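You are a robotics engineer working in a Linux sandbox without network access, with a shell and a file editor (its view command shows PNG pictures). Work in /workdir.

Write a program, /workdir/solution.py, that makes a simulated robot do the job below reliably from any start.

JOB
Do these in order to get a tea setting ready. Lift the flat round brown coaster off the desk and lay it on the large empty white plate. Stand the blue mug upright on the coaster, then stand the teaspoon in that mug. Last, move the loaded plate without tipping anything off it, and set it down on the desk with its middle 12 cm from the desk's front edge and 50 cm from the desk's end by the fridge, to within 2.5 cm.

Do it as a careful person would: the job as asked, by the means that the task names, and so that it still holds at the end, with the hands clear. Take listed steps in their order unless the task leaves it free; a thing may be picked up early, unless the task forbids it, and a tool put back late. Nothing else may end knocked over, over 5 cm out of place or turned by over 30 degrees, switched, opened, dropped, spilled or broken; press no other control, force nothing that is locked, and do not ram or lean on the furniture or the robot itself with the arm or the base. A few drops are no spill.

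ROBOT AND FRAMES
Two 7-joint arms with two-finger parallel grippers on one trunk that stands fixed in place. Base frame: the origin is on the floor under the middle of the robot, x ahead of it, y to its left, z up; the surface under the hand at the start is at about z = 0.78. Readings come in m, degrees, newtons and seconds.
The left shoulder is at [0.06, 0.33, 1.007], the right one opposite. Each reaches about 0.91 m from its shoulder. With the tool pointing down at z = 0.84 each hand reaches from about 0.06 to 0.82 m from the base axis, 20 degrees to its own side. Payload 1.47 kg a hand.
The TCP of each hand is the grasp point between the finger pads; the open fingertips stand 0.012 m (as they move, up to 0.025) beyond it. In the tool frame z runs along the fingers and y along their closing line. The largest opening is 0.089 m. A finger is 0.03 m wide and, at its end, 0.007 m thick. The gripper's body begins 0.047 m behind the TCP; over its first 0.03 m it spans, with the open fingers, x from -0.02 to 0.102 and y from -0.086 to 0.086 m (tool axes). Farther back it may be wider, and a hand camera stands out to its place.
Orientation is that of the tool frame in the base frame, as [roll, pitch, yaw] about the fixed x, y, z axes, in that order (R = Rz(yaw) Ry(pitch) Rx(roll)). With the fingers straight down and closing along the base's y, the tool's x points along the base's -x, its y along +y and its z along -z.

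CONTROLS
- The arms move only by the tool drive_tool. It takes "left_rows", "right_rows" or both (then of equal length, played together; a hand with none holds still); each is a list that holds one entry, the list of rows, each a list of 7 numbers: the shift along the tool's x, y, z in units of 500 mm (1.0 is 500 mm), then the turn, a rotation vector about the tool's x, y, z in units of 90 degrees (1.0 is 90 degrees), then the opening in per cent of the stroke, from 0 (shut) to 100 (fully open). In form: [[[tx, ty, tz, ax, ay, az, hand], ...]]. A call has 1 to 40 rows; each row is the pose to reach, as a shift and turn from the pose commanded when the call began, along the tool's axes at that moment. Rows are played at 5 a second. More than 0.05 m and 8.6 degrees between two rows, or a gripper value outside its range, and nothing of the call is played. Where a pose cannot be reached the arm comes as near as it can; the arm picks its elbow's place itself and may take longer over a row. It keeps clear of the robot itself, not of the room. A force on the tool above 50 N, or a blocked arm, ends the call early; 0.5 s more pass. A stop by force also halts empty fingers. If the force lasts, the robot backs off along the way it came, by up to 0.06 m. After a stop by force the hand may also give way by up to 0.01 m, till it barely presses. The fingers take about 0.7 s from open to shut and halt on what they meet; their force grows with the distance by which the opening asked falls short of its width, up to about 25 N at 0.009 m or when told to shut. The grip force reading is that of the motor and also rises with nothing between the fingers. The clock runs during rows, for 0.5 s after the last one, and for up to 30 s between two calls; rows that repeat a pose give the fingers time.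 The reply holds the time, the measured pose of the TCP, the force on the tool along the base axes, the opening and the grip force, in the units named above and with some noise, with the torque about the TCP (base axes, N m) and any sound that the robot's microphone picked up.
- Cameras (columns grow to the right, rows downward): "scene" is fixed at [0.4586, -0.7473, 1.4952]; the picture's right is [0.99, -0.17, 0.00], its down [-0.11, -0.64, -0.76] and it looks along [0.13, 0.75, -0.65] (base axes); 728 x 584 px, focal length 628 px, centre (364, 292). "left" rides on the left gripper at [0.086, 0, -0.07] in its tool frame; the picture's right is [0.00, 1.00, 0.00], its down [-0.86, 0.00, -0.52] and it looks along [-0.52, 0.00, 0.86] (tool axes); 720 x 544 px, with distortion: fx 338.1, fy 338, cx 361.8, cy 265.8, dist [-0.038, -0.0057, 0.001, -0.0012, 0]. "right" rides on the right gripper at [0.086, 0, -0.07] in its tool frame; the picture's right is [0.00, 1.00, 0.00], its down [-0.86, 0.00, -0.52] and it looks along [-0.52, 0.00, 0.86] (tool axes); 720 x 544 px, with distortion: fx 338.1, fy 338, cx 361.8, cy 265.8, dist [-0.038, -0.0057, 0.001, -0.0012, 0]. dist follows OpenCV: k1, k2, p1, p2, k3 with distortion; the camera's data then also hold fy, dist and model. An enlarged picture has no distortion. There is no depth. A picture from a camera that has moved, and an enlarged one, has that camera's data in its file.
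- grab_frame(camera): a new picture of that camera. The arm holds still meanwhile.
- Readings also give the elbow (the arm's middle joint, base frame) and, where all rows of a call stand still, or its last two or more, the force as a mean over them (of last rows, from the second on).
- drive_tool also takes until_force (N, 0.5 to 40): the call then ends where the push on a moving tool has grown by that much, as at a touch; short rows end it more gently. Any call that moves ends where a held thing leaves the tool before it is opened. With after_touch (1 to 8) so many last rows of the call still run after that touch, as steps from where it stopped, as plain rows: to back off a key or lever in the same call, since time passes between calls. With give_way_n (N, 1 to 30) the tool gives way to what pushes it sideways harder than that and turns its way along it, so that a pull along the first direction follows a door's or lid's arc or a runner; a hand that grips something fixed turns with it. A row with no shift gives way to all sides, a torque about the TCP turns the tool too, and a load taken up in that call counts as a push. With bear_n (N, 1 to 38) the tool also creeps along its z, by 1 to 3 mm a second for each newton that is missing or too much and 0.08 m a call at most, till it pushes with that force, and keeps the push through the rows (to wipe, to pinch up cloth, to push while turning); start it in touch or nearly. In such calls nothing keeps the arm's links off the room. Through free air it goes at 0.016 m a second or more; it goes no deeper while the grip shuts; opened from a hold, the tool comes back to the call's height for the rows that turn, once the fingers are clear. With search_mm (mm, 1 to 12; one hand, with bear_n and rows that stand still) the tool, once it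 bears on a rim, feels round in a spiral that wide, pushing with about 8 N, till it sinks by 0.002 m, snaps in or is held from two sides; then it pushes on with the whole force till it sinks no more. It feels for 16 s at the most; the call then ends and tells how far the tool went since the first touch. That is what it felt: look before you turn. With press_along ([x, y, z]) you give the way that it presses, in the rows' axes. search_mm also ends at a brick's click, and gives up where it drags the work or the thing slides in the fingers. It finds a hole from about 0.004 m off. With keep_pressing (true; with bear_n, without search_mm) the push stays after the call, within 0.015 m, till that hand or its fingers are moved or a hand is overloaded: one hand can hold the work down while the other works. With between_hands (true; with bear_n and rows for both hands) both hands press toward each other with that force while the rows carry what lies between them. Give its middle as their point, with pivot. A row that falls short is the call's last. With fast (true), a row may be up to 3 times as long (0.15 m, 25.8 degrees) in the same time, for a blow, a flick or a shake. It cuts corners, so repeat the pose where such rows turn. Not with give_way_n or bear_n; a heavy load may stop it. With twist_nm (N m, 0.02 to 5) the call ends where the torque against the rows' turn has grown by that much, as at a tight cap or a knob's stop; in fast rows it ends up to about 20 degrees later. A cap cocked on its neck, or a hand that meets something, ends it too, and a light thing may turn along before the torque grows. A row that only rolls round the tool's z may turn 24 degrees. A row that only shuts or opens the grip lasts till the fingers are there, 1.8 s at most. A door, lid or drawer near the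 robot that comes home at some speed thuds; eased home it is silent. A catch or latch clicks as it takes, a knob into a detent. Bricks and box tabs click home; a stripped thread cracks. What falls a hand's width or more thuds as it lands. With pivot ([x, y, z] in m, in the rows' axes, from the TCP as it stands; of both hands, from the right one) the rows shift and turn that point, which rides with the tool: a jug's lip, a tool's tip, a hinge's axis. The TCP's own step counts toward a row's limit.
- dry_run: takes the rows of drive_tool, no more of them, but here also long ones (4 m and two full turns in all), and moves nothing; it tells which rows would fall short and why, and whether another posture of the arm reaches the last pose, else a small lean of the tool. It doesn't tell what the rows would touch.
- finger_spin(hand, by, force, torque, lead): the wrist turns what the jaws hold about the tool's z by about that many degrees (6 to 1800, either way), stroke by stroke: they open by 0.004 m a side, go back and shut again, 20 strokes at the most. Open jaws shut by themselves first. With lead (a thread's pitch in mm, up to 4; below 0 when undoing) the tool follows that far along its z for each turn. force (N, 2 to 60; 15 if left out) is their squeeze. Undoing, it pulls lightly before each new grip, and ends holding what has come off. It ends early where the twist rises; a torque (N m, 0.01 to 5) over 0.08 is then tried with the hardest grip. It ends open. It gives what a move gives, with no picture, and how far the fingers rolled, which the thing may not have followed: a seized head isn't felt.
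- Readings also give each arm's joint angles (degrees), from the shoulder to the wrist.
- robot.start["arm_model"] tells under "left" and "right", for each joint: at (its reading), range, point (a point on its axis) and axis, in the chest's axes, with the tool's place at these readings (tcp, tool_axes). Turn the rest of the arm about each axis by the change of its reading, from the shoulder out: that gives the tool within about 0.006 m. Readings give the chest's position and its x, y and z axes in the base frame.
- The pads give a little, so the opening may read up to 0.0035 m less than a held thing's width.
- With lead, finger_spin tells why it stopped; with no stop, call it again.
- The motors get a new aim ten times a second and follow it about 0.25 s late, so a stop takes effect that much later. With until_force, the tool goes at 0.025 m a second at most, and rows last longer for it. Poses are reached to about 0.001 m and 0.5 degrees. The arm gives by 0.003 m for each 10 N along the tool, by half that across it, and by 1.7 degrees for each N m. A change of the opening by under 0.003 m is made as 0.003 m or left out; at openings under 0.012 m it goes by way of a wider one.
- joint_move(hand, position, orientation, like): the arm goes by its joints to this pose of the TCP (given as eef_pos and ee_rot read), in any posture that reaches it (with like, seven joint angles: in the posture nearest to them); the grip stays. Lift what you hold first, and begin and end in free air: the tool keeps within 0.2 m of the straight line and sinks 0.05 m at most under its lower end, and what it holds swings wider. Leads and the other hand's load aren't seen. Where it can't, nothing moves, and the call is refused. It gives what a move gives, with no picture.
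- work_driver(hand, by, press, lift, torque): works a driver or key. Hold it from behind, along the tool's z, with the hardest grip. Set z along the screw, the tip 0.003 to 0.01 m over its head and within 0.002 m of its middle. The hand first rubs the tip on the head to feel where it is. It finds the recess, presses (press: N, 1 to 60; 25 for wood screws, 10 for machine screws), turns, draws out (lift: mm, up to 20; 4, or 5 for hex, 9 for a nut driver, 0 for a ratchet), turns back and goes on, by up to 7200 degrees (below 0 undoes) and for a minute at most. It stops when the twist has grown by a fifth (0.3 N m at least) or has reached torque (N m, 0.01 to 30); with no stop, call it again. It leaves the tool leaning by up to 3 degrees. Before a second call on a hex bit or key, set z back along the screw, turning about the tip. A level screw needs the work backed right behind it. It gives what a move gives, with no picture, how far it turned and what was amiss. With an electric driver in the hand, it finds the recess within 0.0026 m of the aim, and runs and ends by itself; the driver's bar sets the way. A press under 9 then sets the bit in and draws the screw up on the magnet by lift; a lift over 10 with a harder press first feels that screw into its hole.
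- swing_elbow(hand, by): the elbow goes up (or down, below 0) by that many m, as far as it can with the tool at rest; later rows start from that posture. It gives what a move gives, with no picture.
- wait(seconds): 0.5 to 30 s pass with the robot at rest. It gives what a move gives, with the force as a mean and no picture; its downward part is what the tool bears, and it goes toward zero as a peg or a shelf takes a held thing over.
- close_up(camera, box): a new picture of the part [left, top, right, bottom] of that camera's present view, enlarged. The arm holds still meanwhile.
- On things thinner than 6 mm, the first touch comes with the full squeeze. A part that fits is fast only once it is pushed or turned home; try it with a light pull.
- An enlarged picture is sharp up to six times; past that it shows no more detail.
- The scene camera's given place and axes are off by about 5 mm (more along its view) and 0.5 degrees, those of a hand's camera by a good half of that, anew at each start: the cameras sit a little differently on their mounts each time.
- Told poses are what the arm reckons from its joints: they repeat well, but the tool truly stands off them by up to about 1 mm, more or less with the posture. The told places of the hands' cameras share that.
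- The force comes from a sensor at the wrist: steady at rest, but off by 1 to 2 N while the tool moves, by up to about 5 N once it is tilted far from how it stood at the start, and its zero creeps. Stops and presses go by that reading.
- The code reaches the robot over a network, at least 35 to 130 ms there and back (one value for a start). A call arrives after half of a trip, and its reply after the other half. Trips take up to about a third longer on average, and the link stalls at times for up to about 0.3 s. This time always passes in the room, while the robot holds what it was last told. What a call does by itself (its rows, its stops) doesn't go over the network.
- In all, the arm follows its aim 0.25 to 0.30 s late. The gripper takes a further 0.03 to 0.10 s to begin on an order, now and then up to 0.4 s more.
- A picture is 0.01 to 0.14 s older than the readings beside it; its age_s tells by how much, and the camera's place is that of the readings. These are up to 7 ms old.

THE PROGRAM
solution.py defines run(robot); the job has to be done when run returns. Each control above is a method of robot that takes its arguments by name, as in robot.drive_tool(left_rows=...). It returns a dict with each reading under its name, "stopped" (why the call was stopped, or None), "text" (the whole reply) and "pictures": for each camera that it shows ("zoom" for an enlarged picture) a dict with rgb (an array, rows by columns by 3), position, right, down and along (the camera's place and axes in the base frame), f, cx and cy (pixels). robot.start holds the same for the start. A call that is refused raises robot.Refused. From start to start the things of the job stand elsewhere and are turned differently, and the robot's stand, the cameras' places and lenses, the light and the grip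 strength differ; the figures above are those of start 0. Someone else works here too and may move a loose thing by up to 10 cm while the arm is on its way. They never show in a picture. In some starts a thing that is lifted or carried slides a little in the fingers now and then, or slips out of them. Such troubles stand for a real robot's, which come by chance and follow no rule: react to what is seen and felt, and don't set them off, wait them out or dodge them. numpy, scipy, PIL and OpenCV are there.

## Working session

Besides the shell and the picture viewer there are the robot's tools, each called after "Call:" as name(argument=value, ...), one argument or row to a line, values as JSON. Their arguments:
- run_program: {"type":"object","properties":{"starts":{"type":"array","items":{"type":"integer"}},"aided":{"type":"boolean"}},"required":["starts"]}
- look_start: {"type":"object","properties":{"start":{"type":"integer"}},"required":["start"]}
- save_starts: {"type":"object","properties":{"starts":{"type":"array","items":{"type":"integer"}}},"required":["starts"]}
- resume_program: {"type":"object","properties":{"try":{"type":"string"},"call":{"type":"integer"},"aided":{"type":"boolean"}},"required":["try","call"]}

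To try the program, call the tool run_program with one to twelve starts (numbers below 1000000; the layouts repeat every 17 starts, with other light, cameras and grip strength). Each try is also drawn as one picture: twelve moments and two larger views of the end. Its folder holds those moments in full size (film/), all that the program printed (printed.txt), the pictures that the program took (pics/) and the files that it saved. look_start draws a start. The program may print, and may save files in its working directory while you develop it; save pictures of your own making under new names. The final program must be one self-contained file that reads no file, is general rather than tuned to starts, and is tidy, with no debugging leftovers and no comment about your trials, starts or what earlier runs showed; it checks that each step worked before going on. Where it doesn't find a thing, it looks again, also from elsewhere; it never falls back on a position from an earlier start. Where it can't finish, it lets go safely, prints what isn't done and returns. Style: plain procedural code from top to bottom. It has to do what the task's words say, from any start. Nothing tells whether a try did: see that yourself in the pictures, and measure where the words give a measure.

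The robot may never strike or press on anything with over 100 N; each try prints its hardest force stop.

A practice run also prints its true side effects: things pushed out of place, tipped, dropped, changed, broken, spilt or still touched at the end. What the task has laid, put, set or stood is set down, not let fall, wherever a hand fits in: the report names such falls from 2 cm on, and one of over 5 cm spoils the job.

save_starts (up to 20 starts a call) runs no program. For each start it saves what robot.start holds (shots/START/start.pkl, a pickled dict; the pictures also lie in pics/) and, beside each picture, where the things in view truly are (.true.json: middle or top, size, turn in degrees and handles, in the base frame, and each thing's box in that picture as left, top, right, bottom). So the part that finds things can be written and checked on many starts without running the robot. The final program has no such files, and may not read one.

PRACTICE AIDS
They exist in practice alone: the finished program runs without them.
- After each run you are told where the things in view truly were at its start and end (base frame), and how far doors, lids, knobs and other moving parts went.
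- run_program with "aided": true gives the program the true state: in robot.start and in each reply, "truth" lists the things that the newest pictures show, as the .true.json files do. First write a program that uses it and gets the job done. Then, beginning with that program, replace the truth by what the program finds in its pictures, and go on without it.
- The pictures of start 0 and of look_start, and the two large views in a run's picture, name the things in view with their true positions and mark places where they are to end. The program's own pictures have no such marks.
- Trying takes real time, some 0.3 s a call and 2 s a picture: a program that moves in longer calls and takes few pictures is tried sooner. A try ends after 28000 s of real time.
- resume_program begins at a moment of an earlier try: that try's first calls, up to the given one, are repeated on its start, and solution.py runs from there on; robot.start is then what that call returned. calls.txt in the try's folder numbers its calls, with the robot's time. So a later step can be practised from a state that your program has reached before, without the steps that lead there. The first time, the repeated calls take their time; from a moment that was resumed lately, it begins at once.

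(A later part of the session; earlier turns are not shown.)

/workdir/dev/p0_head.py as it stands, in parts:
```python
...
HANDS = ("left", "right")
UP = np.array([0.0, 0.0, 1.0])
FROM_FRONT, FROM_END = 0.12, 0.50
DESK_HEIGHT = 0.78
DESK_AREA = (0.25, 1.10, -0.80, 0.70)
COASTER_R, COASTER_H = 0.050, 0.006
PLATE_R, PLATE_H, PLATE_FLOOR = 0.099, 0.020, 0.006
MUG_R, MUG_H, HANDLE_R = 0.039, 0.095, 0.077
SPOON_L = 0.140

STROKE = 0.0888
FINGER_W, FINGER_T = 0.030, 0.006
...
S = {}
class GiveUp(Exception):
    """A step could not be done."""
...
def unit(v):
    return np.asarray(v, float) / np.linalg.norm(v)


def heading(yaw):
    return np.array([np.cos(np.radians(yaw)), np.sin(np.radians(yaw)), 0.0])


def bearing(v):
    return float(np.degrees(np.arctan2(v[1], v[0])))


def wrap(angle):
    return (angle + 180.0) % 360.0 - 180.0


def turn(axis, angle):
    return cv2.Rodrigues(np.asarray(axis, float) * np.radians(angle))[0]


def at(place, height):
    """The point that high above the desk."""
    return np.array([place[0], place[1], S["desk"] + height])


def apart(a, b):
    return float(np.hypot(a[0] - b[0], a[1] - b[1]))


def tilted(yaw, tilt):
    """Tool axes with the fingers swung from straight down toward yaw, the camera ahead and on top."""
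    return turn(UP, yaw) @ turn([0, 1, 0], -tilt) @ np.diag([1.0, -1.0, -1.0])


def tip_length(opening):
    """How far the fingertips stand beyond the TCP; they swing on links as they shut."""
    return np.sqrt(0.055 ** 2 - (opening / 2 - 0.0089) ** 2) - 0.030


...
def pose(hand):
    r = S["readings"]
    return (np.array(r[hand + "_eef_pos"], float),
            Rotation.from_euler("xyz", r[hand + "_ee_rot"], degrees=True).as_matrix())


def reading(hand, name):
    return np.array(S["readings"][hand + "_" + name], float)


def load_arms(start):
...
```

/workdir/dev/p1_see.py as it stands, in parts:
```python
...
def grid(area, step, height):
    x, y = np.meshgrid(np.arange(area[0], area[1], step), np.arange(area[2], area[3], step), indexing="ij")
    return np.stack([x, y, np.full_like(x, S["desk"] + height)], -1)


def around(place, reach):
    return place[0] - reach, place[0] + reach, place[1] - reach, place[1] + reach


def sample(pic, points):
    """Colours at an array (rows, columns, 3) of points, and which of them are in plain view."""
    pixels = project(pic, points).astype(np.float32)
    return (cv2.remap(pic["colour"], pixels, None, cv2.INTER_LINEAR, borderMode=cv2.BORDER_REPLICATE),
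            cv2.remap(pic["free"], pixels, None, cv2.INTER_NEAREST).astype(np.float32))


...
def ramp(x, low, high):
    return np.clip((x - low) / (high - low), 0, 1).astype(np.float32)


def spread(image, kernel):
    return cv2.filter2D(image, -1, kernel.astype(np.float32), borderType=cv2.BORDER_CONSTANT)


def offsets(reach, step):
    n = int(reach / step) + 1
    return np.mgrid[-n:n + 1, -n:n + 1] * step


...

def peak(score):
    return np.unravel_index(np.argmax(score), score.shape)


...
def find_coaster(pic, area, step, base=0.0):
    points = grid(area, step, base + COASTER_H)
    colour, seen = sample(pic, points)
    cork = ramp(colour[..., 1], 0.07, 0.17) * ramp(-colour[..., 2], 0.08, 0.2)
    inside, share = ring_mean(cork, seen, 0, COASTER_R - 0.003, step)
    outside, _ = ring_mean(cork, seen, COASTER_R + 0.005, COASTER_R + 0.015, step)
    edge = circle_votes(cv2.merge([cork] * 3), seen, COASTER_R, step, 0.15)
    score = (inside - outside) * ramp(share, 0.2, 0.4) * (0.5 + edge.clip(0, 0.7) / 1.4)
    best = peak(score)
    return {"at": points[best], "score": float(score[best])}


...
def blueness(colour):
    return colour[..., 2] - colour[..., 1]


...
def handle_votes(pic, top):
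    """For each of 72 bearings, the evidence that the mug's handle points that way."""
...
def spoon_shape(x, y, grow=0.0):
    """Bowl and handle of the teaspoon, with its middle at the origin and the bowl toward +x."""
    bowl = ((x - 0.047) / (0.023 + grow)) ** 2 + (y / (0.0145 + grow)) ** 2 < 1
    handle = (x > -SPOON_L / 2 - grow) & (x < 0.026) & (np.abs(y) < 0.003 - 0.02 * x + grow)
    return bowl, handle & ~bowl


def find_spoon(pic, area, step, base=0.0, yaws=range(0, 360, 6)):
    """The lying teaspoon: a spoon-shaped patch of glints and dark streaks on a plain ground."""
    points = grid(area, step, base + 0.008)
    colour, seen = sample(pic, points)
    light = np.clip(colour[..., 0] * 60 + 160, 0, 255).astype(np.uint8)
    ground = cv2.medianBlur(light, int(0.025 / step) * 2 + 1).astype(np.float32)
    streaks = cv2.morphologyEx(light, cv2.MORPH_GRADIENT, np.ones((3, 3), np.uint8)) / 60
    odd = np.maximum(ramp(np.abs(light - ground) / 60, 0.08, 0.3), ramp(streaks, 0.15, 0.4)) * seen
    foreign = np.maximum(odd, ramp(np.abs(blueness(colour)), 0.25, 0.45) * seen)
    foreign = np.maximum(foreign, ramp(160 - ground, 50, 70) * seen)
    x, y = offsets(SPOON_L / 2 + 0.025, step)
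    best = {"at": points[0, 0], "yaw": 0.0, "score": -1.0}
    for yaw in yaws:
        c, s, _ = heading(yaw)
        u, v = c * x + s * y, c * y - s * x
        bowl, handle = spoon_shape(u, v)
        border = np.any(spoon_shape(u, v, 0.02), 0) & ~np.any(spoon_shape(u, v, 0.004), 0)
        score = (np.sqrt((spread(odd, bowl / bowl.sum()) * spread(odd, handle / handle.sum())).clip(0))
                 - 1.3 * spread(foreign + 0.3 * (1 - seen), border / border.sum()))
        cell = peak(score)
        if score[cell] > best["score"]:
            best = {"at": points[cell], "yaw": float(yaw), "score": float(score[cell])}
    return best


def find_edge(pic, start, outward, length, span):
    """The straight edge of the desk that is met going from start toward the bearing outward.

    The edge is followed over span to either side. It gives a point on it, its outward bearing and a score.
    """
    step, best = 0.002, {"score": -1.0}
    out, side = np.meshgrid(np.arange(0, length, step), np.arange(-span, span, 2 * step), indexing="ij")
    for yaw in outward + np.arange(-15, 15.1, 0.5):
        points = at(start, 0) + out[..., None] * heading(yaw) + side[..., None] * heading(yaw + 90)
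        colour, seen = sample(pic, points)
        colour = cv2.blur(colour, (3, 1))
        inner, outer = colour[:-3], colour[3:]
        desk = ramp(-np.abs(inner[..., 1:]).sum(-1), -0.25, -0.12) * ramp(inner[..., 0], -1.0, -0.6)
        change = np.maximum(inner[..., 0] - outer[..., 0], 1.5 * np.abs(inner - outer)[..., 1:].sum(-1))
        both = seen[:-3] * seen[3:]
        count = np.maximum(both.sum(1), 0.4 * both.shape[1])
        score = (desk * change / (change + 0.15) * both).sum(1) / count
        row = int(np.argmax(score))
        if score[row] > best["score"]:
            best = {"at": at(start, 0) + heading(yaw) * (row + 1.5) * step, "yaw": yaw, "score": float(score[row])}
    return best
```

View /workdir/dev/m.png

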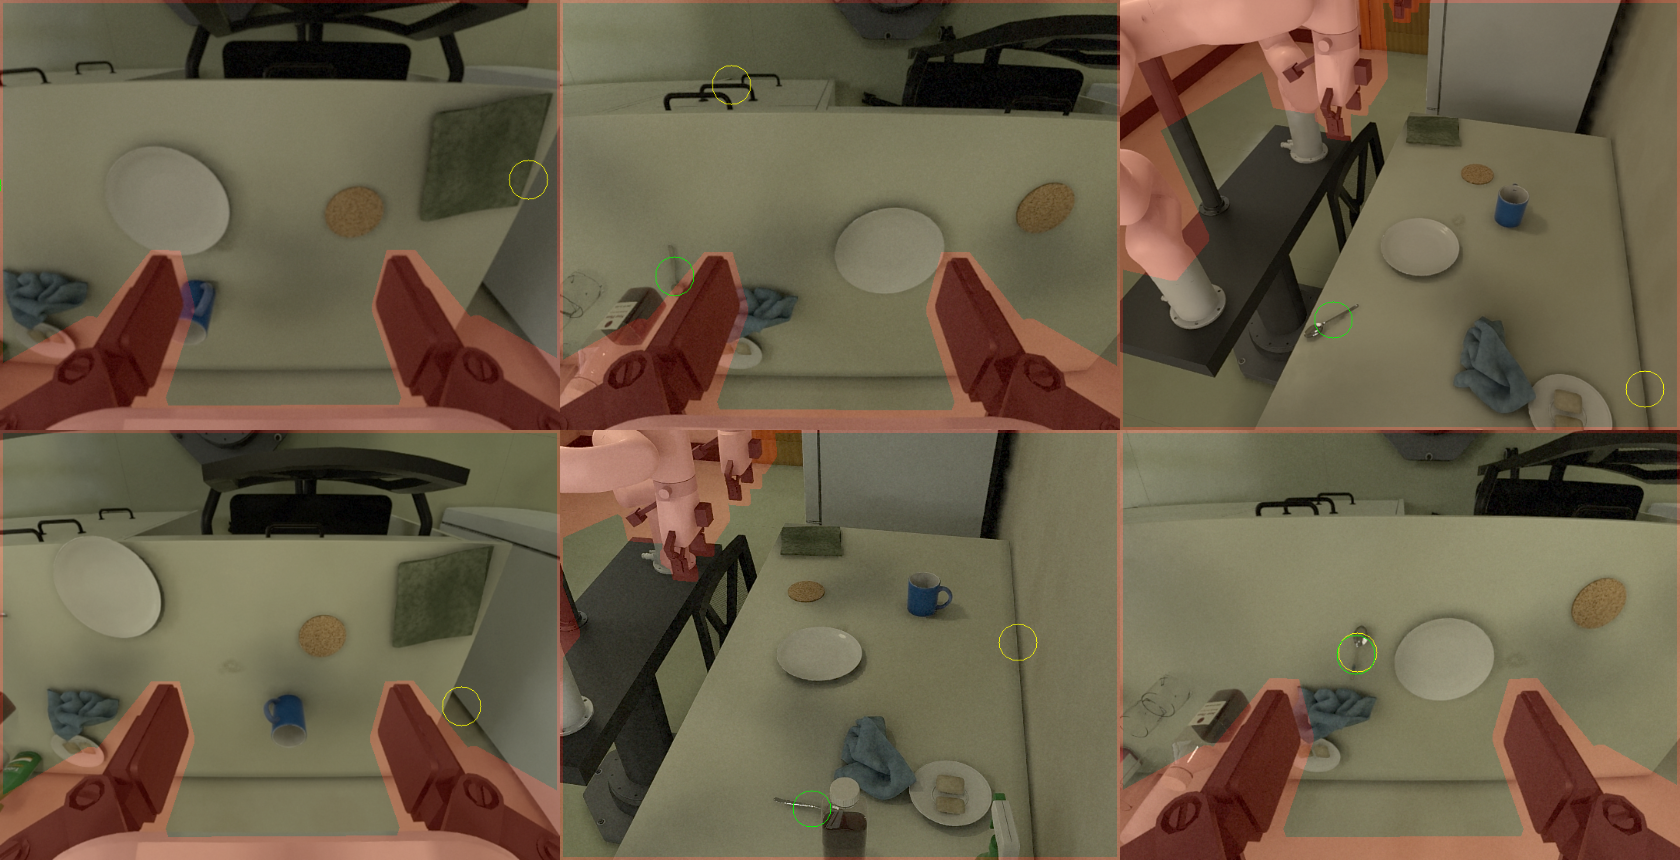

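```bash
cd /workdir; python3 - <<'E'
s=open('dev/p1_see.py').read()
s=s.replace("points = grid(area, step, base + COASTER_H)\n","points = grid(area, step, base + COASTER_H / 2)\n")
a=s.index("def find_spoon"); b=s.index("def find_edge")
s=s[:a]+'''def find_spoon(pic, area, step, base=0.0, yaws=range(0, 360, 6)):
    """The lying teaspoon: a spoon-shaped patch of glints and dark streaks on a plain ground."""
    points = grid(area, step, base + 0.008)
    colour, seen = sample(pic, points)
    seen *= on_desk(points, 0.006)
    light = np.clip(colour[..., 0] * 60 + 160, 0, 255).astype(np.uint8)
    ground = cv2.medianBlur(light, int(0.025 / step) * 2 + 1).astype(np.float32)
    streaks = cv2.morphologyEx(light, cv2.MORPH_GRADIENT, np.ones((3, 3), np.uint8)) / 60
    odd = np.maximum(ramp(np.abs(light - ground) / 60, 0.07, 0.25), ramp(streaks, 0.12, 0.35)) * seen
    foreign = np.maximum.reduce([odd, ramp(np.abs(blueness(colour)), 0.25, 0.45), ramp(160 - ground, 50, 70)])
    foreign = foreign * seen + 0.25 * (1 - seen)
    x, y = offsets(SPOON_L / 2 + 0.03, step)
    best = {"at": points[0, 0], "yaw": 0.0, "score": -1.0}
    for yaw in yaws:
        c, s, _ = heading(yaw)
        u, v = c * x + s * y, c * y - s * x
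        bowl, handle = spoon_shape(u, v)
        border = np.any(spoon_shape(u, v, 0.02), 0) & ~np.any(spoon_shape(u, v, 0.005), 0)
        ends = (np.abs(v) < 0.006) & (np.abs(np.abs(u) - SPOON_L / 2 - 0.017) < 0.011)
        score = (np.sqrt((spread(odd, bowl / bowl.sum()) * spread(odd, handle / handle.sum())).clip(0))
                 - spread(foreign, border / border.sum() + 0.4 * ends / ends.sum()))
        cell = peak(score)
        if score[cell] > best["score"]:
            best = {"at": points[cell], "yaw": float(yaw), "score": float(score[cell])}
    return best


'''+s[b:]
s=s.replace('''def peak(score):''','''def on_desk(points, margin):
    """Which points lie over the desk, at least margin inside its front edge, its end and the wall."""
    d = points - S["corner"]
    depth = d @ S["inward"]
    return (depth > margin) & (depth < DESK_DEPTH - margin) & (d @ S["along"] > margin)


def peak(score):''')
open('dev/p1_see.py','w').write(s)
s=open('dev/p0_head.py').read()
s=s.replace("DESK_HEIGHT = 0.78\n","DESK_HEIGHT, DESK_DEPTH = 0.78, 0.68\n")
open('dev/p0_head.py','w').write(s)
E
cat > dev/p2_move.py <<'E'
# ---------------------------------------------------------------- moving

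def call(control, **arguments):
    reply = getattr(S["robot"], control)(**arguments)
    if "left_eef_pos" in reply:
        S["readings"] = reply
    return reply


def gap(a, b):
    """Distance and angle between two poses."""
    return np.linalg.norm(a[0] - b[0]), np.degrees(Rotation.from_matrix(a[1].T @ b[1]).magnitude())


def blend(a, b, s):
    swing = Rotation.from_matrix(a[1].T @ b[1]).as_rotvec()
    return a[0] + s * (b[0] - a[0]), a[1] @ Rotation.from_rotvec(s * swing).as_matrix()


def play(steps, openings, **options):
    """Play up to 40 steps {hand: pose} as one call and keep track of the commanded poses.

    Gives the reason why the hands did not arrive, or None.
    """
    rows = {}
    for hand in steps[0]:
        p0, R0 = S["aim"][hand]
        rows[hand + "_rows"] = [[
            [*(R0.T @ (step[hand][0] - p0) / 0.5).tolist(),
             *(Rotation.from_matrix(R0.T @ step[hand][1]).as_rotvec(degrees=True) / 90).tolist(),
             float(np.clip(100 * opening[hand] / STROKE, 0, 100))] for step, opening in zip(steps, openings)]]
    stopped = call("drive_tool", **rows, **options)["stopped"]
    trouble = stopped
    for hand in steps[0]:
        now, aim = pose(hand), steps[-1][hand]
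        if stopped:
            line = [S["aim"][hand]] + [step[hand] for step in steps]
            line = [blend(a, b, s) for a, b in zip(line, line[1:]) for s in np.linspace(0, 1, 11)]
            aim = min(line, key=lambda q: np.dot(gap(q, now), (1, 0.0005)))
        off, angle = gap(aim, now)
        if off > 0.007 or angle > 3:
            aim, trouble = now, trouble or "fell short"
        S["aim"][hand], S["opening"][hand] = aim, openings[-1][hand]
    return trouble


def glide(path, speed=0.2, spin=35.0, opening=None, rest=0, **options):
    """Follow path(s) -> {hand: pose} from s = 0 to 1, easing in and out; the grip may change on the way."""
    probe = [path(s) for s in np.linspace(0, 1, 6)]
    seconds = max(np.max(np.sum([gap(a[hand], b[hand]) for a, b in zip(probe, probe[1:])], 0) / (speed, spin))
                  for hand in probe[0])
    count = int(np.ceil(max(1.0, 5 * 1.3 * seconds)))
    ramp_up = np.minimum(1, np.minimum(np.arange(count) + 1, count - np.arange(count)) / (1 + 0.2 * count))
    steps = [path(s) for s in [*(np.cumsum(ramp_up) / ramp_up.sum()), *[1.0] * rest]]
    openings = [{hand: S["opening"][hand] if opening is None else opening for hand in probe[0]}] * len(steps)
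    for first in range(0, len(steps), 40):
        trouble = play(steps[first:first + 40], openings[first:first + 40], **options)
        if trouble:
            return trouble
    return None


def move(goals, **options):
    """Go straight to {hand: pose}."""
    start = dict(S["aim"])
    return glide(lambda s: {hand: blend(start[hand], goal, s) for hand, goal in goals.items()}, **options)


def shifted(poses, by):
    return {hand: (p + by, R) for hand, (p, R) in poses.items()}


def shift(hands, by, **options):
    return move(shifted({hand: S["aim"][hand] for hand in hands}, np.asarray(by, float)), **options)


def grip(hands, opening):
    return shift(hands, np.zeros(3), opening=opening, rest=2)


def feel_down(hands, distance, force=3.0):
    """Go down slowly until something is touched, and tell whether it was."""
    return bool(shift(hands, -UP * distance, speed=0.018, until_force=force))


def rise(hands, height=CLEAR):
    """Go straight up to that height over the desk; a stretched arm draws back as it needs to."""
    goals = {}
    for hand in hands:
        p, R = S["aim"][hand]
        if p[2] < S["desk"] + height - 0.002:
            p = at(p, height)
            back = heading(bearing(shoulder(hand) - p))
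            goals[hand] = (p + back * max(0.0, 0.02 - spare_reach(hand, p, R)), R)
    return move(goals, speed=0.15) if goals else None


def swing(hand, p, R):
    """Go by the joints, high over the desk, into a posture with the elbow up and the wrist unwound."""
    outward = bearing(p - shoulder(hand)) * S["arm"][hand]["axis"][0][2]
    try:
        stopped = call("joint_move", hand=hand, position=p.tolist(), like=[float(outward), 5, 0, 110, 0, 50, 0],
                       orientation=Rotation.from_matrix(R).as_euler("xyz", degrees=True).tolist())["stopped"]
    except S["robot"].Refused:
        return move({hand: (p, R)})
    S["aim"][hand] = pose(hand) if stopped else (p, R)
    return stopped


def travel(goals, opening=None):
    """Bring the hands to {hand: pose} from above."""
    rise(goals)
    order = list(goals)
    if len(order) == 2 and goals["right"][0][1] < S["aim"]["right"][0][1]:
        order.reverse()
    for hand in order:
        p, R = goals[hand]
        swing(hand, at(p, max(CLEAR, p[2] - S["desk"])), R)
    return move(goals, opening=opening, rest=1)


def side_of(hand):
    return 1 if hand == "left" else -1


def other(hand):
    return HANDS[hand == "left"]


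def park(hands, ahead=0.0, tilt=25):
    """Hold the open hands high and to their sides, with the cameras on the desk."""
    goals = {hand: (at((0.42 + ahead, 0.36 * side_of(hand)), 0.34), tilted(0, tilt)) for hand in hands}
    goals = {hand: goal for hand, goal in goals.items() if np.dot(gap(goal, S["aim"][hand]), (1, 0.002)) > 0.01}
    if goals:
        travel(goals, opening=STROKE)


# ---------------------------------------------------------------- choosing poses

def shoulder(hand):
    return S["arm"][hand]["point"][0]


def spare_reach(hand, p, R):
    """How much farther the arm could stretch its wrist with the tool at this pose."""
    d = p - 0.2468 * R[:, 2] - shoulder(hand)
    ahead = d @ R[:, 2]
    return 0.6488 - np.hypot(ahead, np.linalg.norm(d - ahead * R[:, 2]) - 0.076)


def strain(poses):
    """Cost of poses: 0 with the arms half bent, 1 at full stretch or folded up, and steeply more beyond."""
    cost = 0.0
    for hand, (p, R) in poses.items():
        spare = spare_reach(hand, p, R)
        cost += max(0, 1 - spare / 0.05) ** 2 + 400 * max(0, 0.005 - spare) + max(0, spare - 0.38) / 0.08
    return cost


def crowding(poses, opening, pics):
    """How many points of the hands lie where every picture shows something other than the bare desk."""
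    half, tip = opening / 2, tip_length(opening)
    rings = [(tip, 0.015, half + 0.007), (-0.01, 0.016, half + 0.016), (-0.04, 0.016, half + 0.04),
             (-0.07, 0.03, 0.055), (-0.1, 0.05, 0.05), (-0.13, 0.045, 0.045), (-0.17, 0.045, 0.045),
             (-0.21, 0.05, 0.05), (-0.25, 0.05, 0.05)]
    skin = [((x + 0.01) * np.cos(a), (y + 0.01) * np.sin(a), z)
            for z, x, y in rings for a in np.radians(np.arange(0, 360, 30))]
    skin += [(x, y, z) for x in (0.07, 0.11) for y in (-0.025, 0.025) for z in (-0.045, -0.09)]
    points = np.vstack([p + np.array(skin) @ R.T for p, R in poses.values()])
    points[:, 2] = np.maximum(points[:, 2], S["desk"] + 0.012)
    views, clear = 0, False
    for pic in pics:
        colour, seen = sample(pic, points[None])
        foreign = (blueness(colour) > 0.25) | (colour[..., 0] < -0.75) | (colour[..., 1] > 0.4)
        views, clear = views + seen[0], clear | (seen[0] * ~foreign[0] > 0)
    low = on_desk(points, 0.0) & (points[:, 2] < S["desk"] + 0.22)
    return int((low & (views >= 2) & ~clear).sum())


def pair(centre, yaw, radius, lean, opening, splay=0.0, pitch=0.0):
    """Both hands leaning away from a round thing, with the ends of their lower pads at radius from its centre.

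    Their cameras face yaw. splay moves both round toward the robot; pitch tips the far side up.
    """
    poses, tip = {}, turn(heading(yaw + 90), -pitch)
    for hand in HANDS:
        side = side_of(hand)
        facing = yaw + side * splay
        R = turn(heading(facing), -side * lean) @ tilted(facing, 0)
        p = radius * heading(facing + side * 90) - R @ (0, -side * opening / 2, tip_length(opening))
        poses[hand] = (centre + tip @ p, tip @ R)
    return poses


def squeeze_force(yaw):
    return float((reading("left", "ft_force") - reading("right", "ft_force")) @ heading(yaw + 90)) / 2


# ---------------------------------------------------------------- looking

def look(*cameras):
    return [develop(call("grab_frame", camera=camera)["pictures"][camera], camera) for camera in cameras]


def spot(name, pics, near=None, reach=0.12, **options):
    """Where the pictures show that thing, within reach of near or anywhere on the desk; None if nowhere."""
    finder, size, needed = {"coaster": (find_coaster, 0.07, 0.5), "plate": (find_plate, 0.13, 0.4),
                            "mug": (find_mug, 0.05, 0.2), "teaspoon": (find_spoon, 0.1, 0.4)}[name]
    area, step = (DESK_AREA, 0.0025) if near is None else (around(near, reach + size), 0.0012)
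    hits = [dict(finder(pic, area, step, **options), camera=pic["position"]) for pic in pics]
    hits = [hit for hit in hits if hit["score"] > needed]
    if not hits:
        return None
    best = max(hits, key=lambda hit: hit["score"])
    hits = [hit for hit in hits if apart(hit["at"], best["at"]) < 0.03]
    weights = [hit["score"] ** 2 / (0.1 + np.linalg.norm(hit["camera"] - hit["at"]) ** 2) ** 2 for hit in hits]
    return dict(best, at=np.average([hit["at"] for hit in hits], 0, weights))


def survey(ahead=0.0, tilt=25):
    park(HANDS, ahead, tilt)
    S["views"] = look("left", "right", "scene")
    return S["views"]


def search(name, **options):
    """Look over the whole desk for a thing, from several places if need be."""
    for ahead, tilt in ((0.0, 25), (0.15, 50), (0.12, 5), (-0.06, 45)):
        found = spot(name, survey(ahead, tilt), **options)
        if found:
            return found
    raise GiveUp("the " + name + " is not to be seen")


def measure_desk(start):
    """Find the desk's front edge and its end by the fridge, and from them the plate's goal."""
    for ahead, tilt in ((0.0, 25), (0.06, 15), (0.12, 30)):
        left, right, scene = survey(ahead, tilt)
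        front = find_edge(left, (0.6, 0.2), 180, 0.4, 0.3)
        end = find_edge(left, at(front["at"], 0) - 0.27 * heading(front["yaw"]), front["yaw"] - 90, 0.7, 0.17)
        if min(front["score"], end["score"]) > 0.3 and abs(wrap(front["yaw"] - end["yaw"] - 90)) < 4:
            break
    else:
        raise GiveUp("the desk's edges are not to be seen")
    S["inward"], S["along"] = -heading(front["yaw"]), heading(front["yaw"] + 90)
    S["corner"] = front["at"] + S["along"] * ((end["at"] - front["at"]) @ S["along"])
    S["goal"] = S["corner"] + FROM_FRONT * S["inward"] + FROM_END * S["along"]


E
cat > dev/p3_job.py <<'E'
# ---------------------------------------------------------------- the coaster

COASTER_LEAN, COASTER_OPENING, COASTER_SQUEEZE = 28.0, 0.025, 6.0


def coaster_hands(centre, yaw, radius, pitch=0.0):
    return pair(centre, yaw, radius, COASTER_LEAN, COASTER_OPENING, pitch=pitch)


def choose_coaster_hold(place, pitches, wish):
    """The bearing and pitch at which both hands best reach round a coaster at that place."""
    def cost(choice):
        yaw, pitch = choice
        poses = coaster_hands(at(place, 0.01), yaw, COASTER_R + 0.012, pitch)
        return strain(poses) + crowding(poses, COASTER_OPENING, S["views"]) + pitch / 12 + abs(yaw - wish) / 100

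    return min(((yaw, pitch) for yaw in range(-60, 61, 5) for pitch in pitches), key=cost)


def take_coaster(coaster):
    """Squeeze the coaster between both hands and lift it. Gives the hold, or None where it was not lifted."""
    yaw, _ = choose_coaster_hold(coaster, [0], 0)
    travel(coaster_hands(at(coaster, 0.09), yaw, COASTER_R + 0.03), COASTER_OPENING)
    for height in (0.025, 0.022, 0.022, 0.022):
        seen = spot("coaster", look(*HANDS), coaster)
        if seen is None or apart(seen["at"], coaster) > 0.03:
            return None
        settled = height < 0.025 and apart(seen["at"], coaster) < 0.005
        coaster = seen["at"]
        if move(coaster_hands(at(coaster, 0.012 if settled else height), yaw, COASTER_R + 0.012), speed=0.1):
            return None
        if settled:
            break
    floor = {}
    for hand in HANDS:
        if not feel_down([hand], 0.025):
            return None
        floor[hand] = S["aim"][hand][0][2] - coaster_hands(at(coaster, 0), yaw, COASTER_R)[hand][0][2]
    level = float(np.mean(list(floor.values())))

    def hands(centre, bearing_, radius, pitch=0.0):
        return {hand: (p + UP * (floor[hand] - level), R)
                for hand, (p, R) in coaster_hands(centre, bearing_, radius, pitch).items()}

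    slack, radius = squeeze_force(yaw), COASTER_R - 0.004
    for _ in range(3):
        move(hands(at(coaster, level), yaw, radius), speed=0.02, rest=2)
        missing = COASTER_SQUEEZE - (squeeze_force(yaw) - slack)
        if missing < 1.5:
            break
        radius -= min(0.003, missing / 1300)
    else:
        return None
    move(hands(at(coaster, 0.04), yaw, radius), speed=0.04, rest=2)
    if squeeze_force(yaw) - slack < 2:
        return None
    return {"hands": hands, "centre": at(coaster, 0.04), "yaw": yaw, "pitch": 0.0, "radius": radius, "slack": slack}


def carry_coaster(hold, place):
    """Carry the held coaster level with the desk to over that place, and tell whether it is still held."""
    yaw, pitch = choose_coaster_hold(place, [0, 6, 12, 18, 24], hold["yaw"])
    start = np.array([*hold["centre"], hold["yaw"], hold["pitch"]])
    end = np.array([*at(place, 0.04), yaw, pitch])

    def path(s):
        x, y, z, bearing_, tip = start + s * (end - start)
        return hold["hands"](np.array([x, y, z]), bearing_, hold["radius"], tip)

    trouble = glide(path, speed=0.1, spin=20, rest=2)
    hold.update(centre=end[:3], yaw=yaw, pitch=pitch)
    return not trouble and squeeze_force(yaw) - hold["slack"] > 1.5


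def part_hands():
    """Draw both hands apart and up."""
    out = unit(at(S["aim"]["left"][0], 0) - at(S["aim"]["right"][0], 0))
    for away, up in ((0.009, 0.003), (0.02, 0.07)):
        move({hand: (S["aim"][hand][0] + side_of(hand) * away * out + UP * up, S["aim"][hand][1]) for hand in HANDS},
             speed=0.02 + up)


def lay_coaster():
    for _ in range(6):
        coaster = search("coaster")["at"]
        plate = (spot("plate", S["views"]) or search("plate"))["at"]
        if apart(coaster, plate) < 0.015:
            return
        hold = take_coaster(coaster)
        if hold:
            for _ in range(4):
                if not carry_coaster(hold, plate):
                    break
                seen = spot("plate", look(*HANDS), plate)
                if seen is None:
                    break
                if apart(seen["at"], plate) < 0.004:
                    feel_down(HANDS, 0.045)
                    break
                plate = seen["at"]
        part_hands()
    raise GiveUp("the coaster would not go onto the plate")


# ---------------------------------------------------------------- the mug

MUG_OPENING = 0.036


def mug_hand(top, yaw, tilt, side, short=0.0):
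    """Tool pose that pinches the mug's wall at its left (side 1) or right, as deep as its round mouth allows."""
    sin, cos = np.sin(np.radians(tilt)), np.cos(np.radians(tilt))
    chord = 0.041
    sunk = min(0.032, (chord - FINGER_W * cos) / sin if chord * cos > FINGER_W else chord * sin)
    corner = top + side * 0.033 * heading(yaw + 90) + (sunk * sin - chord / 2 - short) * heading(yaw) - UP * sunk * cos
    R = tilted(yaw, tilt)
    return corner - R @ (-FINGER_W / 2, 0, tip_length(0.01)), R


def choose_mug_hold(top, handle, target):
    """The hand, bearing, tilt and side that reach both the mug and the target and keep off the handle."""
    def cost(choice):
        hand, yaw, tilt, side, short = choice
        there = bearing(target - shoulder(hand))
        return (strain({hand: mug_hand(top + UP * 0.02, yaw, tilt, side, short)})
                + strain({hand: mug_hand(at(target, MUG_H + 0.04), there, tilt, side)})
                + max(0, 75 - abs(wrap(yaw + side * 90 - handle))) / 8 + tilt / 80 + short * 40
                + abs(wrap(yaw - bearing(top - shoulder(hand)))) / 100 + apart(top, shoulder(hand)))

    return min(((hand, bearing(top - shoulder(hand)) + off, tilt, side, short) for hand in HANDS
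                for off in (-30, -15, 0, 15, 30) for tilt in (20, 35, 50, 60) for side in (1, -1)
                for short in (0.0, 0.009)), key=cost)


def holds(hand):
    """Whether the shut fingers have something between them."""
    return reading(hand, "opening") > 0.002


def take_mug(top, target):
    """Pinch the mug's wall and lift it. Gives the hand and the mug's foot in the tool frame, or None."""
    base = top[2] - S["desk"] - MUG_H
    votes = sum(handle_votes(pic, spot("mug", [pic], top, 0.03, base=base)["at"])
                for pic in S["views"] if spot("mug", [pic], top, 0.03, base=base))
    hand, yaw, tilt, side, short = choose_mug_hold(top, 5 * np.argmax(votes), target)
    park([other(hand)])
    p, R = mug_hand(top, yaw, max(tilt, 45), 0)
    travel({hand: (p - 0.11 * heading(yaw) + UP * 0.1, R)}, MUG_OPENING)
    pics = look(hand)
    seen = spot("mug", pics, top, base=base)
    if seen is None or apart(seen["at"], top) > 0.04:
        return None
    top = at(seen["at"], base + MUG_H)
    votes = votes + handle_votes(pics[0], top)
    choice = choose_mug_hold(top, 5 * np.argmax(votes), target)
    if choice[0] == hand:
        _, yaw, tilt, side, short = choice
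    for _ in range(3):
        move(shifted({hand: mug_hand(top, yaw, tilt, side, short)}, UP * 0.04), speed=0.12, rest=1)
        seen = spot("mug", look(hand), top, base=base)
        if seen is None or apart(seen["at"], top) > 0.03:
            return None
        moved, top = apart(seen["at"], top), at(seen["at"], base + MUG_H)
        if moved < 0.008:
            break
    p, R = mug_hand(top, yaw, tilt, side, short)
    move({hand: (p + UP * 0.033, R)}, speed=0.05)
    empty = reading(hand, "ft_force")[2]
    if move({hand: (p, R)}, speed=0.025, until_force=3) and gap(pose(hand), (p, R))[0] > 0.006:
        return None
    grip([hand], 0)
    shift([hand], UP * (0.04 - base) - 0.008 * heading(yaw), speed=0.04, rest=3)
    if not holds(hand) or empty - reading(hand, "ft_force")[2] < 1.2:
        return None
    return hand, R.T @ (top - UP * MUG_H - short * heading(yaw) - p), yaw


def stand_mug():
    base = PLATE_FLOOR + COASTER_H
    for _ in range(6):
        top = search("mug")["at"] + UP * 0.001
        plate = (spot("plate", S["views"]) or search("plate"))["at"]
        if apart(top, plate) < PLATE_R:
            top = at((spot("mug", S["views"], top, 0.04, base=base) or {"at": top})["at"], base + MUG_H)
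        coaster = spot("coaster", S["views"], plate, 0.03, base=PLATE_FLOOR)
        target = coaster["at"] if coaster else plate
        if apart(top, target) < 0.013:
            return
        taken = take_mug(top, target)
        if taken:
            hand, foot, yaw = taken
            R = turn(UP, wrap(bearing(target - shoulder(hand)) - yaw)) @ S["aim"][hand][1]
            back = heading(bearing(shoulder(hand) - target))
            if not move({hand: (at(target + 0.1 * back, 0.04) - R @ foot, R)}, speed=0.12, spin=25):
                seen = spot("coaster", look(hand), target, base=PLATE_FLOOR)
                target = seen["at"] if seen else target
                if not move({hand: (at(target, 0.04) - R @ foot, R)}, speed=0.08):
                    feel_down([hand], 0.045, 3.5)
        for hand in HANDS:
            if S["opening"][hand] < STROKE:
                grip([hand], MUG_OPENING)
                rise([hand], 0.17)
    raise GiveUp("the mug would not go onto the coaster")


# ---------------------------------------------------------------- the teaspoon

SPOON_OPENING, SPOON_GRIP = 0.03, 0.018


def spoon_hand(spoon, height):
    """Tool pose with the fingertips that high over the desk on both sides of the handle's end."""
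    place = spoon["at"] - (SPOON_L / 2 - SPOON_GRIP) * heading(spoon["yaw"])
    return at(place, height + tip_length(SPOON_OPENING)), tilted(spoon["yaw"] + 180, 0)


def take_spoon(spoon):
    """Pinch the teaspoon by the end of its handle and lift it. Gives the hand, or None."""
    hand = min(HANDS, key=lambda h: apart(spoon["at"], shoulder(h)))
    park([other(hand)])
    travel({hand: spoon_hand(spoon, 0.13)}, STROKE)
    for height in (0.06, 0.02, 0.02, 0.02, 0.02):
        yaws = spoon["yaw"] + np.r_[-12:12.1:2, 174:187:4]
        seen = spot("teaspoon", look(hand), spoon["at"], 0.04, yaws=yaws)
        if seen is None or abs(wrap(seen["yaw"] - spoon["yaw"])) > 90:
            return None
        settled = S["aim"][hand][0][2] < S["desk"] + 0.06 and apart(seen["at"], spoon["at"]) < 0.006
        spoon = seen
        move({hand: spoon_hand(spoon, 0.01 if settled else height)}, speed=0.1, rest=1,
             opening=SPOON_OPENING if settled else 0.06)
        if settled:
            break
    feel_down([hand], 0.02)
    shift([hand], UP * 0.001)
    grip([hand], 0)
    shift([hand], UP * 0.04, speed=0.05)
    return hand if holds(hand) else None


def stand_spoon():
    base = PLATE_FLOOR + COASTER_H
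    tip = np.array([SPOON_GRIP - SPOON_L, 0, tip_length(0.01) - 0.012])
    for _ in range(5):
        spoon = search("teaspoon")
        top = (spot("mug", S["views"], base=base) or search("mug", base=base))["at"]
        hand = take_spoon(spoon)
        if hand:
            def over(place, yaw, height):
                R = tilted(yaw, 75)
                return {hand: (at(place - 0.008 * heading(yaw), height) - R @ tip, R)}

            straight = bearing(top - shoulder(hand))
            yaw = min(straight + np.arange(-60, 61, 10),
                      key=lambda a: strain(over(top, a, 0.06)) + abs(a - straight) / 100)
            rise([hand])
            swing(hand, *over(top - 0.09 * heading(yaw), yaw, base + MUG_H + 0.05)[hand])
            seen = spot("mug", look(hand), top, base=base)
            top = seen["at"] if seen else top
            move(over(top, yaw, base + MUG_H + 0.03), speed=0.1)
            move(over(top, yaw, base + MUG_H + 0.008), speed=0.06)
            if holds(hand):
                touched = feel_down([hand], MUG_H + 0.02, 2.5)
                depth = S["desk"] + base + MUG_H - (pose(hand)[0] + pose(hand)[1] @ tip)[2]
                if touched and holds(hand) and depth > MUG_H - 0.03:
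                    grip([hand], 0.04)
                    shift([hand], UP * 0.03 - 0.08 * heading(yaw), speed=0.06)
                    look(hand)
                    return
        for hand in HANDS:
            if S["opening"][hand] < STROKE:
                grip([hand], SPOON_OPENING)
    raise GiveUp("the teaspoon would not go into the mug")


# ---------------------------------------------------------------- the loaded plate

PLATE_LEAN, PLATE_OPENING, PLATE_GRIP_R = 55.0, 0.027, 0.085


def choose_plate_hold(plate):
    def cost(choice):
        yaw, splay = choice
        poses = pair(at(plate, 0.006), yaw, PLATE_R + 0.01, PLATE_LEAN, PLATE_OPENING, splay)
        inner = pair(at(plate, 0.006), yaw, PLATE_GRIP_R, PLATE_LEAN, PLATE_OPENING, splay)
        return (strain(poses) + (crowding(poses, PLATE_OPENING, S["views"])
                                 + crowding(inner, PLATE_OPENING, S["views"])) / 3 + splay / 20 + abs(yaw) / 80)

    return min(((yaw, splay) for yaw in range(-40, 41, 5) for splay in range(0, 31, 5)), key=cost)


def move_plate():
    for _ in range(5):
        plate = search("plate")["at"]
        if apart(plate, S["goal"]) < 0.012:
            return
        yaw, splay = choose_plate_hold(plate)

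        def hands(height, radius, opening=PLATE_OPENING, place=None, facing=yaw):
            return pair(at(plate if place is None else place, height), facing, radius, PLATE_LEAN, opening, splay)

        travel(hands(0.11, PLATE_R + 0.035), PLATE_OPENING)
        seen = spot("plate", look(*HANDS), plate)
        if seen is None or apart(seen["at"], plate) > 0.03:
            continue
        plate = seen["at"]
        move(hands(0.018, PLATE_R + 0.014), speed=0.1)
        look(*HANDS)
        floor = []
        for hand in HANDS:
            feel_down([hand], 0.025)
            floor.append(S["aim"][hand][0][2] - hands(0, PLATE_R)[hand][0][2])
        level = max(floor) + 0.001
        move(hands(level, PLATE_R + 0.014))
        move(hands(level, PLATE_GRIP_R), speed=0.02, rest=2)
        look("left")
        for opening in (0.018, 0.009):
            move(hands(level + 0.001, PLATE_GRIP_R, opening), opening=opening, speed=0.02)
        grip(HANDS, 0)
        look("left")
        move(hands(level + 0.025, PLATE_GRIP_R, 0.009), speed=0.025, rest=3)
        look("left", "scene")
        glide(lambda s: hands(level + 0.025, PLATE_GRIP_R, 0.009, plate + s * (S["goal"] - plate), yaw * (1 - s)),
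              speed=0.08, spin=15, rest=2)
        look("left")
        plate = S["goal"]
        move(hands(level + 0.002, PLATE_GRIP_R, 0.009, facing=0), speed=0.018, until_force=8)
        for opening in (0.009, 0.018, PLATE_OPENING):
            move(hands(level, PLATE_GRIP_R, opening, facing=0), opening=opening, speed=0.02)
        move(hands(level, PLATE_R + 0.02, facing=0), speed=0.03)
        move(hands(0.08, PLATE_R + 0.045, facing=0), speed=0.1)
    raise GiveUp("the plate would not go to its place")


def run(robot):
    S.clear()
    S.update({"robot": robot, "readings": robot.start, "desk": DESK_HEIGHT, "desk colour": {}})
    S["aim"] = {hand: pose(hand) for hand in HANDS}
    S["opening"] = {hand: STROKE for hand in HANDS}
    load_arms(robot.start)
    first = [develop(pic, camera) for camera, pic in robot.start["pictures"].items()]
    try:
        measure_desk(first)
        lay_coaster()
        stand_mug()
        stand_spoon()
        move_plate()
        print("The tea setting is ready.")
    except GiveUp as reason:
        print("Not done:", reason)
E
cat > dev/p9_dbg.py <<'E'


# ---- DEBUG OVERLAY (development only)
import sys as _sys, pickle as _pk, time as _t
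_D={'truth':{}, 'n':0, 'pics':[]}
_call,_spot,_run,_develop,_md=call,spot,run,develop,measure_desk
_NAME={'plate':'side plate'}
def _who():
    f=_sys._getframe(2); out=[]
    while f and len(out)<2:
        n=f.f_code.co_name
        if n not in('play','glide','move','shift','<listcomp>','<genexpr>','look','call','<lambda>'): out.append('%s:%d'%(n,f.f_lineno))
        f=f.f_back
    return '<'.join(out)
def _f(v,k=1): return '['+' '.join('%.*f'%(k,x) for x in v)+']'
def call(control,**a):
    _D['n']+=1
    try: r=_call(control,**a)
    except Exception as e:
        print('#%d %s %s REFUSED %s'%(_D['n'],control,_who(),e)); raise
    if r.get('truth'):
        _D['now']={t['name']:t for t in r['truth']}; 
        for n,t in _D['now'].items():
            o=_D['truth'].get(n)
            if n in('coaster','side plate','mug','teaspoon') and (o is None or np.abs(np.array(o['centre'])-t['centre']).max()>0.0015 or abs(o['tilt']-t['tilt'])>1):
                print('      T',n,t['centre'],t['yaw'],'tilt',t['tilt'],t['foot_top_z']); _D['truth'][n]=t
            elif o is None: _D['truth'][n]=t
    if control in('drive_tool','joint_move'):
        hs=[h for h in HANDS if h+'_rows' in a or a.get('hand')==h]
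        print('#%d t%.0f %s'%(_D['n'],r['time_s'],_who()),*['%s p%s F%s o%.4f%s'%(h[0],_f(r[h+'_eef_pos'],4),_f(r[h+'_ft_force']),r[h+'_opening'],' q'+_f(r[h+'_joint angles'],0) if control=='joint_move' or len(a[h+'_rows'][0])>14 else '') for h in hs],('STOP '+r['stopped'][:110]) if r['stopped'] else '')
        for l in r['text'].split('\n'):
            if not l.startswith(('left_','right_','time_s','chest','left joints','right joints','stopped','truth')) and l.strip(): print('      TXT',l[:200])
    return r
def develop(pic,camera):
    p=_develop(pic,camera); p['camera']=camera; p['n']=_D['n']
    _D['pics'].append({'pic':{k:v for k,v in pic.items() if k!='rgb'},'camera':camera,'n':_D['n'],'readings':{k:v for k,v in S['readings'].items() if k not in('pictures','truth','arm_model')},'truth':dict(_D['truth']),'jpg':cv2.imencode('.png',pic['rgb'])[1] if 0 else None})
    return p
def spot(name,pics,near=None,*a,**k):
    r=_spot(name,pics,near,*a,**k); t=_D['truth'].get(_NAME.get(name,name)); e=''
    if r is not None and t:
        c=np.array(t['centre'])
        if name=='mug': c=c-0.019*heading(t['yaw'])
        e='err '+_f((r['at']-c)[:2]*1000,0)+(' yaw %.0f'%wrap(r['yaw']-t['yaw']) if 'yaw' in r else '')
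    print('   see',name,_who(),''.join(p['camera'][0] for p in pics),'#%d'%pics[-1]['n'],'NONE' if r is None else '%s %.2f %s'%(_f(r['at'][:2],3),r['score'],e))
    return r
def measure_desk(*a):
    _md(*a); t=_D['truth'].get('desk top fridge end')
    print('   goal',_f(S['goal'][:2],4),'yaw %.1f'%bearing(S['inward']),'err '+_f((S['goal'][:2]-np.array(t['top'][:2])+[0.23,0.09])*1000,0) if t else '')
def _wrap(name):
    f=globals()[name]
    def g(*a,**k):
        r=f(*a,**k); print('   choose',name,r); return r
    globals()[name]=g
for _n in [n for n in list(globals()) if n.startswith('choose_')]: _wrap(_n)
def run(robot):
    for t in robot.start.get('truth') or []: _D['truth'][t['name']]=t
    try: _run(robot)
    finally:
        _pk.dump({'pics':_D['pics'],'arm_model':robot.start['arm_model'],'S':{k:S.get(k) for k in('desk','desk colour','corner','inward','along','goal','arm')}},open('dbg.pkl','wb'))
        print('END calls',_D['n'],'t',S['readings']['time_s'])
E
sed -i 's/^STROKE = 0.0888/CLEAR = 0.25\nSTROKE = 0.0888/' dev/p0_head.py
cat > dev/mk.sh <<'E'
cd /workdir; cat dev/p0_head.py dev/p1_see.py dev/p2_move.py dev/p3_job.py > solution.py
[ "$1" = final ] || cat dev/p9_dbg.py >> solution.py
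python3 -c "import ast;ast.parse(open('solution.py').read())"
E
sh dev/mk.sh
```

```text
(no output)
```

Call:
run_program(
  starts=[0],
  aided=true,
)

```text
start 0: the program ran to its end; ended at 134 s after 111 calls; force stops 0; side effects: none; picture: runs/008_start0/film.png
truly, at the start (base frame, m): coaster middle [0.482, 0.204, 0.783], turned -38.0 degrees; side plate middle [0.594, -0.025, 0.79], turned 81.0 degrees; mug middle [0.917, 0.137, 0.827], turned -160.0 degrees; teaspoon middle [0.523, -0.289, 0.787], turned -159.0 degrees; desk top fridge end top [0.69, 0.21, 0.78], turned -90.0 degrees
truly, at the end (base frame, m): coaster middle [0.593, -0.028, 0.789], turned -37.0 degrees; side plate middle [0.594, -0.025, 0.79], turned 81.0 degrees; mug middle [0.917, 0.137, 0.827], turned -160.0 degrees; teaspoon middle [0.523, -0.289, 0.787], turned -159.0 degrees; desk top fridge end top [0.69, 0.21, 0.78], turned -90.0 degrees; lid middle [0.73, -0.55, 0.978], turned -82.0 degrees; plum drink bottle middle [0.73, -0.55, 0.881], turned -82.0 degrees
truly, parts that move: chair seat turns from 0 (shut) to 360 (open) degrees: 0 at the start, 0 to 0 on the way, 0 at the end; top desk drawer slides from 0 (shut) to 340 (open) mm: 0 at the start, 0 to 0 on the way, 0 at the end
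031] 1.00 err [-3 -3]
   see mug take_mug:754<stand_mug:800 l #89 NONE
   see mug take_mug:754<stand_mug:800 r #90 NONE
   see mug take_mug:754<stand_mug:800 s #91 [0.937 0.123] 0.70 err [2 -21]
   see mug take_mug:754<stand_mug:800 s #91 [0.937 0.123] 0.70 err [2 -21]
   choose choose_mug_hold ('left', 1.701769250597959, 60, 1, 0.0)
#92 t112 swing:464<travel:480 l p[0.8212 0.1183 1.0303] F[0.0 -0.4 -0.5] o0.0888 q[52 46 -46 86 21 4 15] 
#93 t113 travel:481<take_mug:759 l p[0.8204 0.1189 0.9847] F[0.2 0.0 -0.3] o0.0361 
   see mug take_mug:761<stand_mug:800 l #94 [0.937 0.148] 0.45 err [2 5]
   choose choose_mug_hold ('left', 3.2845946711277225, 60, 1, 0.0)
#95 t115 take_mug:770<stand_mug:800 l p[0.9283 0.1806 0.9246] F[0.2 0.0 -0.5] o0.0361 
   see mug take_mug:771<stand_mug:800 l #96 NONE
#97 t117 grip:440<stand_mug:812 l p[0.9282 0.1805 0.9248] F[0.0 -0.1 -0.4] o0.0361 
#98 t118 rise:457<stand_mug:813 l p[0.9249 0.1806 0.9500] F[0.4 0.1 -0.7] o0.0361 
#99 t119 rise:457<travel:474 l p[0.9188 0.1818 1.0298] F[0.0 0.0 -0.1] o0.0361 
#100 t122 swing:464<travel:480 l p[0.4194 0.3598 1.1202] F[0.1 0.1 -0.1] o0.0361 q[-5 -42 -1 137 2 61 -6] 
#101 t123 travel:481<park:497 l p[0.4197 0.3596 1.1201] F[0.3 -0.2 -0.5] o0.0888 
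   see mug search:591<stand_mug:792 lrs #104 [0.938 0.122] 0.70 err [3 -21]
   see plate stand_mug:793<run:955 lrs #104 [0.591 -0.029] 0.91 err [-3 -4]
   see coaster stand_mug:796<run:955 lrs #104 [0.589 -0.031] 1.00 err [-4 -3]
   see mug take_mug:754<stand_mug:800 l #102 NONE
   see mug take_mug:754<stand_mug:800 r #103 NONE
   see mug take_mug:754<stand_mug:800 s #104 [0.937 0.123] 0.71 err [2 -21]
   see mug take_mug:754<stand_mug:800 s #104 [0.937 0.123] 0.71 err [2 -21]
   choose choose_mug_hold ('left', 1.701769250597959, 60, 1, 0.0)
#105 t127 swing:464<travel:480 l p[0.8208 0.1197 1.0300] F[0.2 -0.1 -0.2] o0.0888 q[52 45 -45 86 20 4 15] 
#106 t129 travel:481<take_mug:759 l p[0.8205 0.1186 0.9851] F[0.2 -0.1 -0.4] o0.0356 
   see mug take_mug:761<stand_mug:800 l #107 [0.935 0.148] 0.44 err [1 5]
   choose choose_mug_hold ('left', 3.2689805529519695, 60, 1, 0.0)
#108 t132 take_mug:770<stand_mug:800 l p[0.9272 0.1804 0.9245] F[-0.1 -0.2 -0.4] o0.0356 
   see mug take_mug:771<stand_mug:800 l #109 NONE
#110 t133 grip:440<stand_mug:812 l p[0.9271 0.1803 0.9248] F[0.0 -0.2 -0.3] o0.0356 
#111 t134 rise:457<stand_mug:813 l p[0.9247 0.1803 0.9499] F[0.2 -0.2 -0.5] o0.0356 
Not done: the mug would not go onto the coaster
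END calls 111 t 134.0
```

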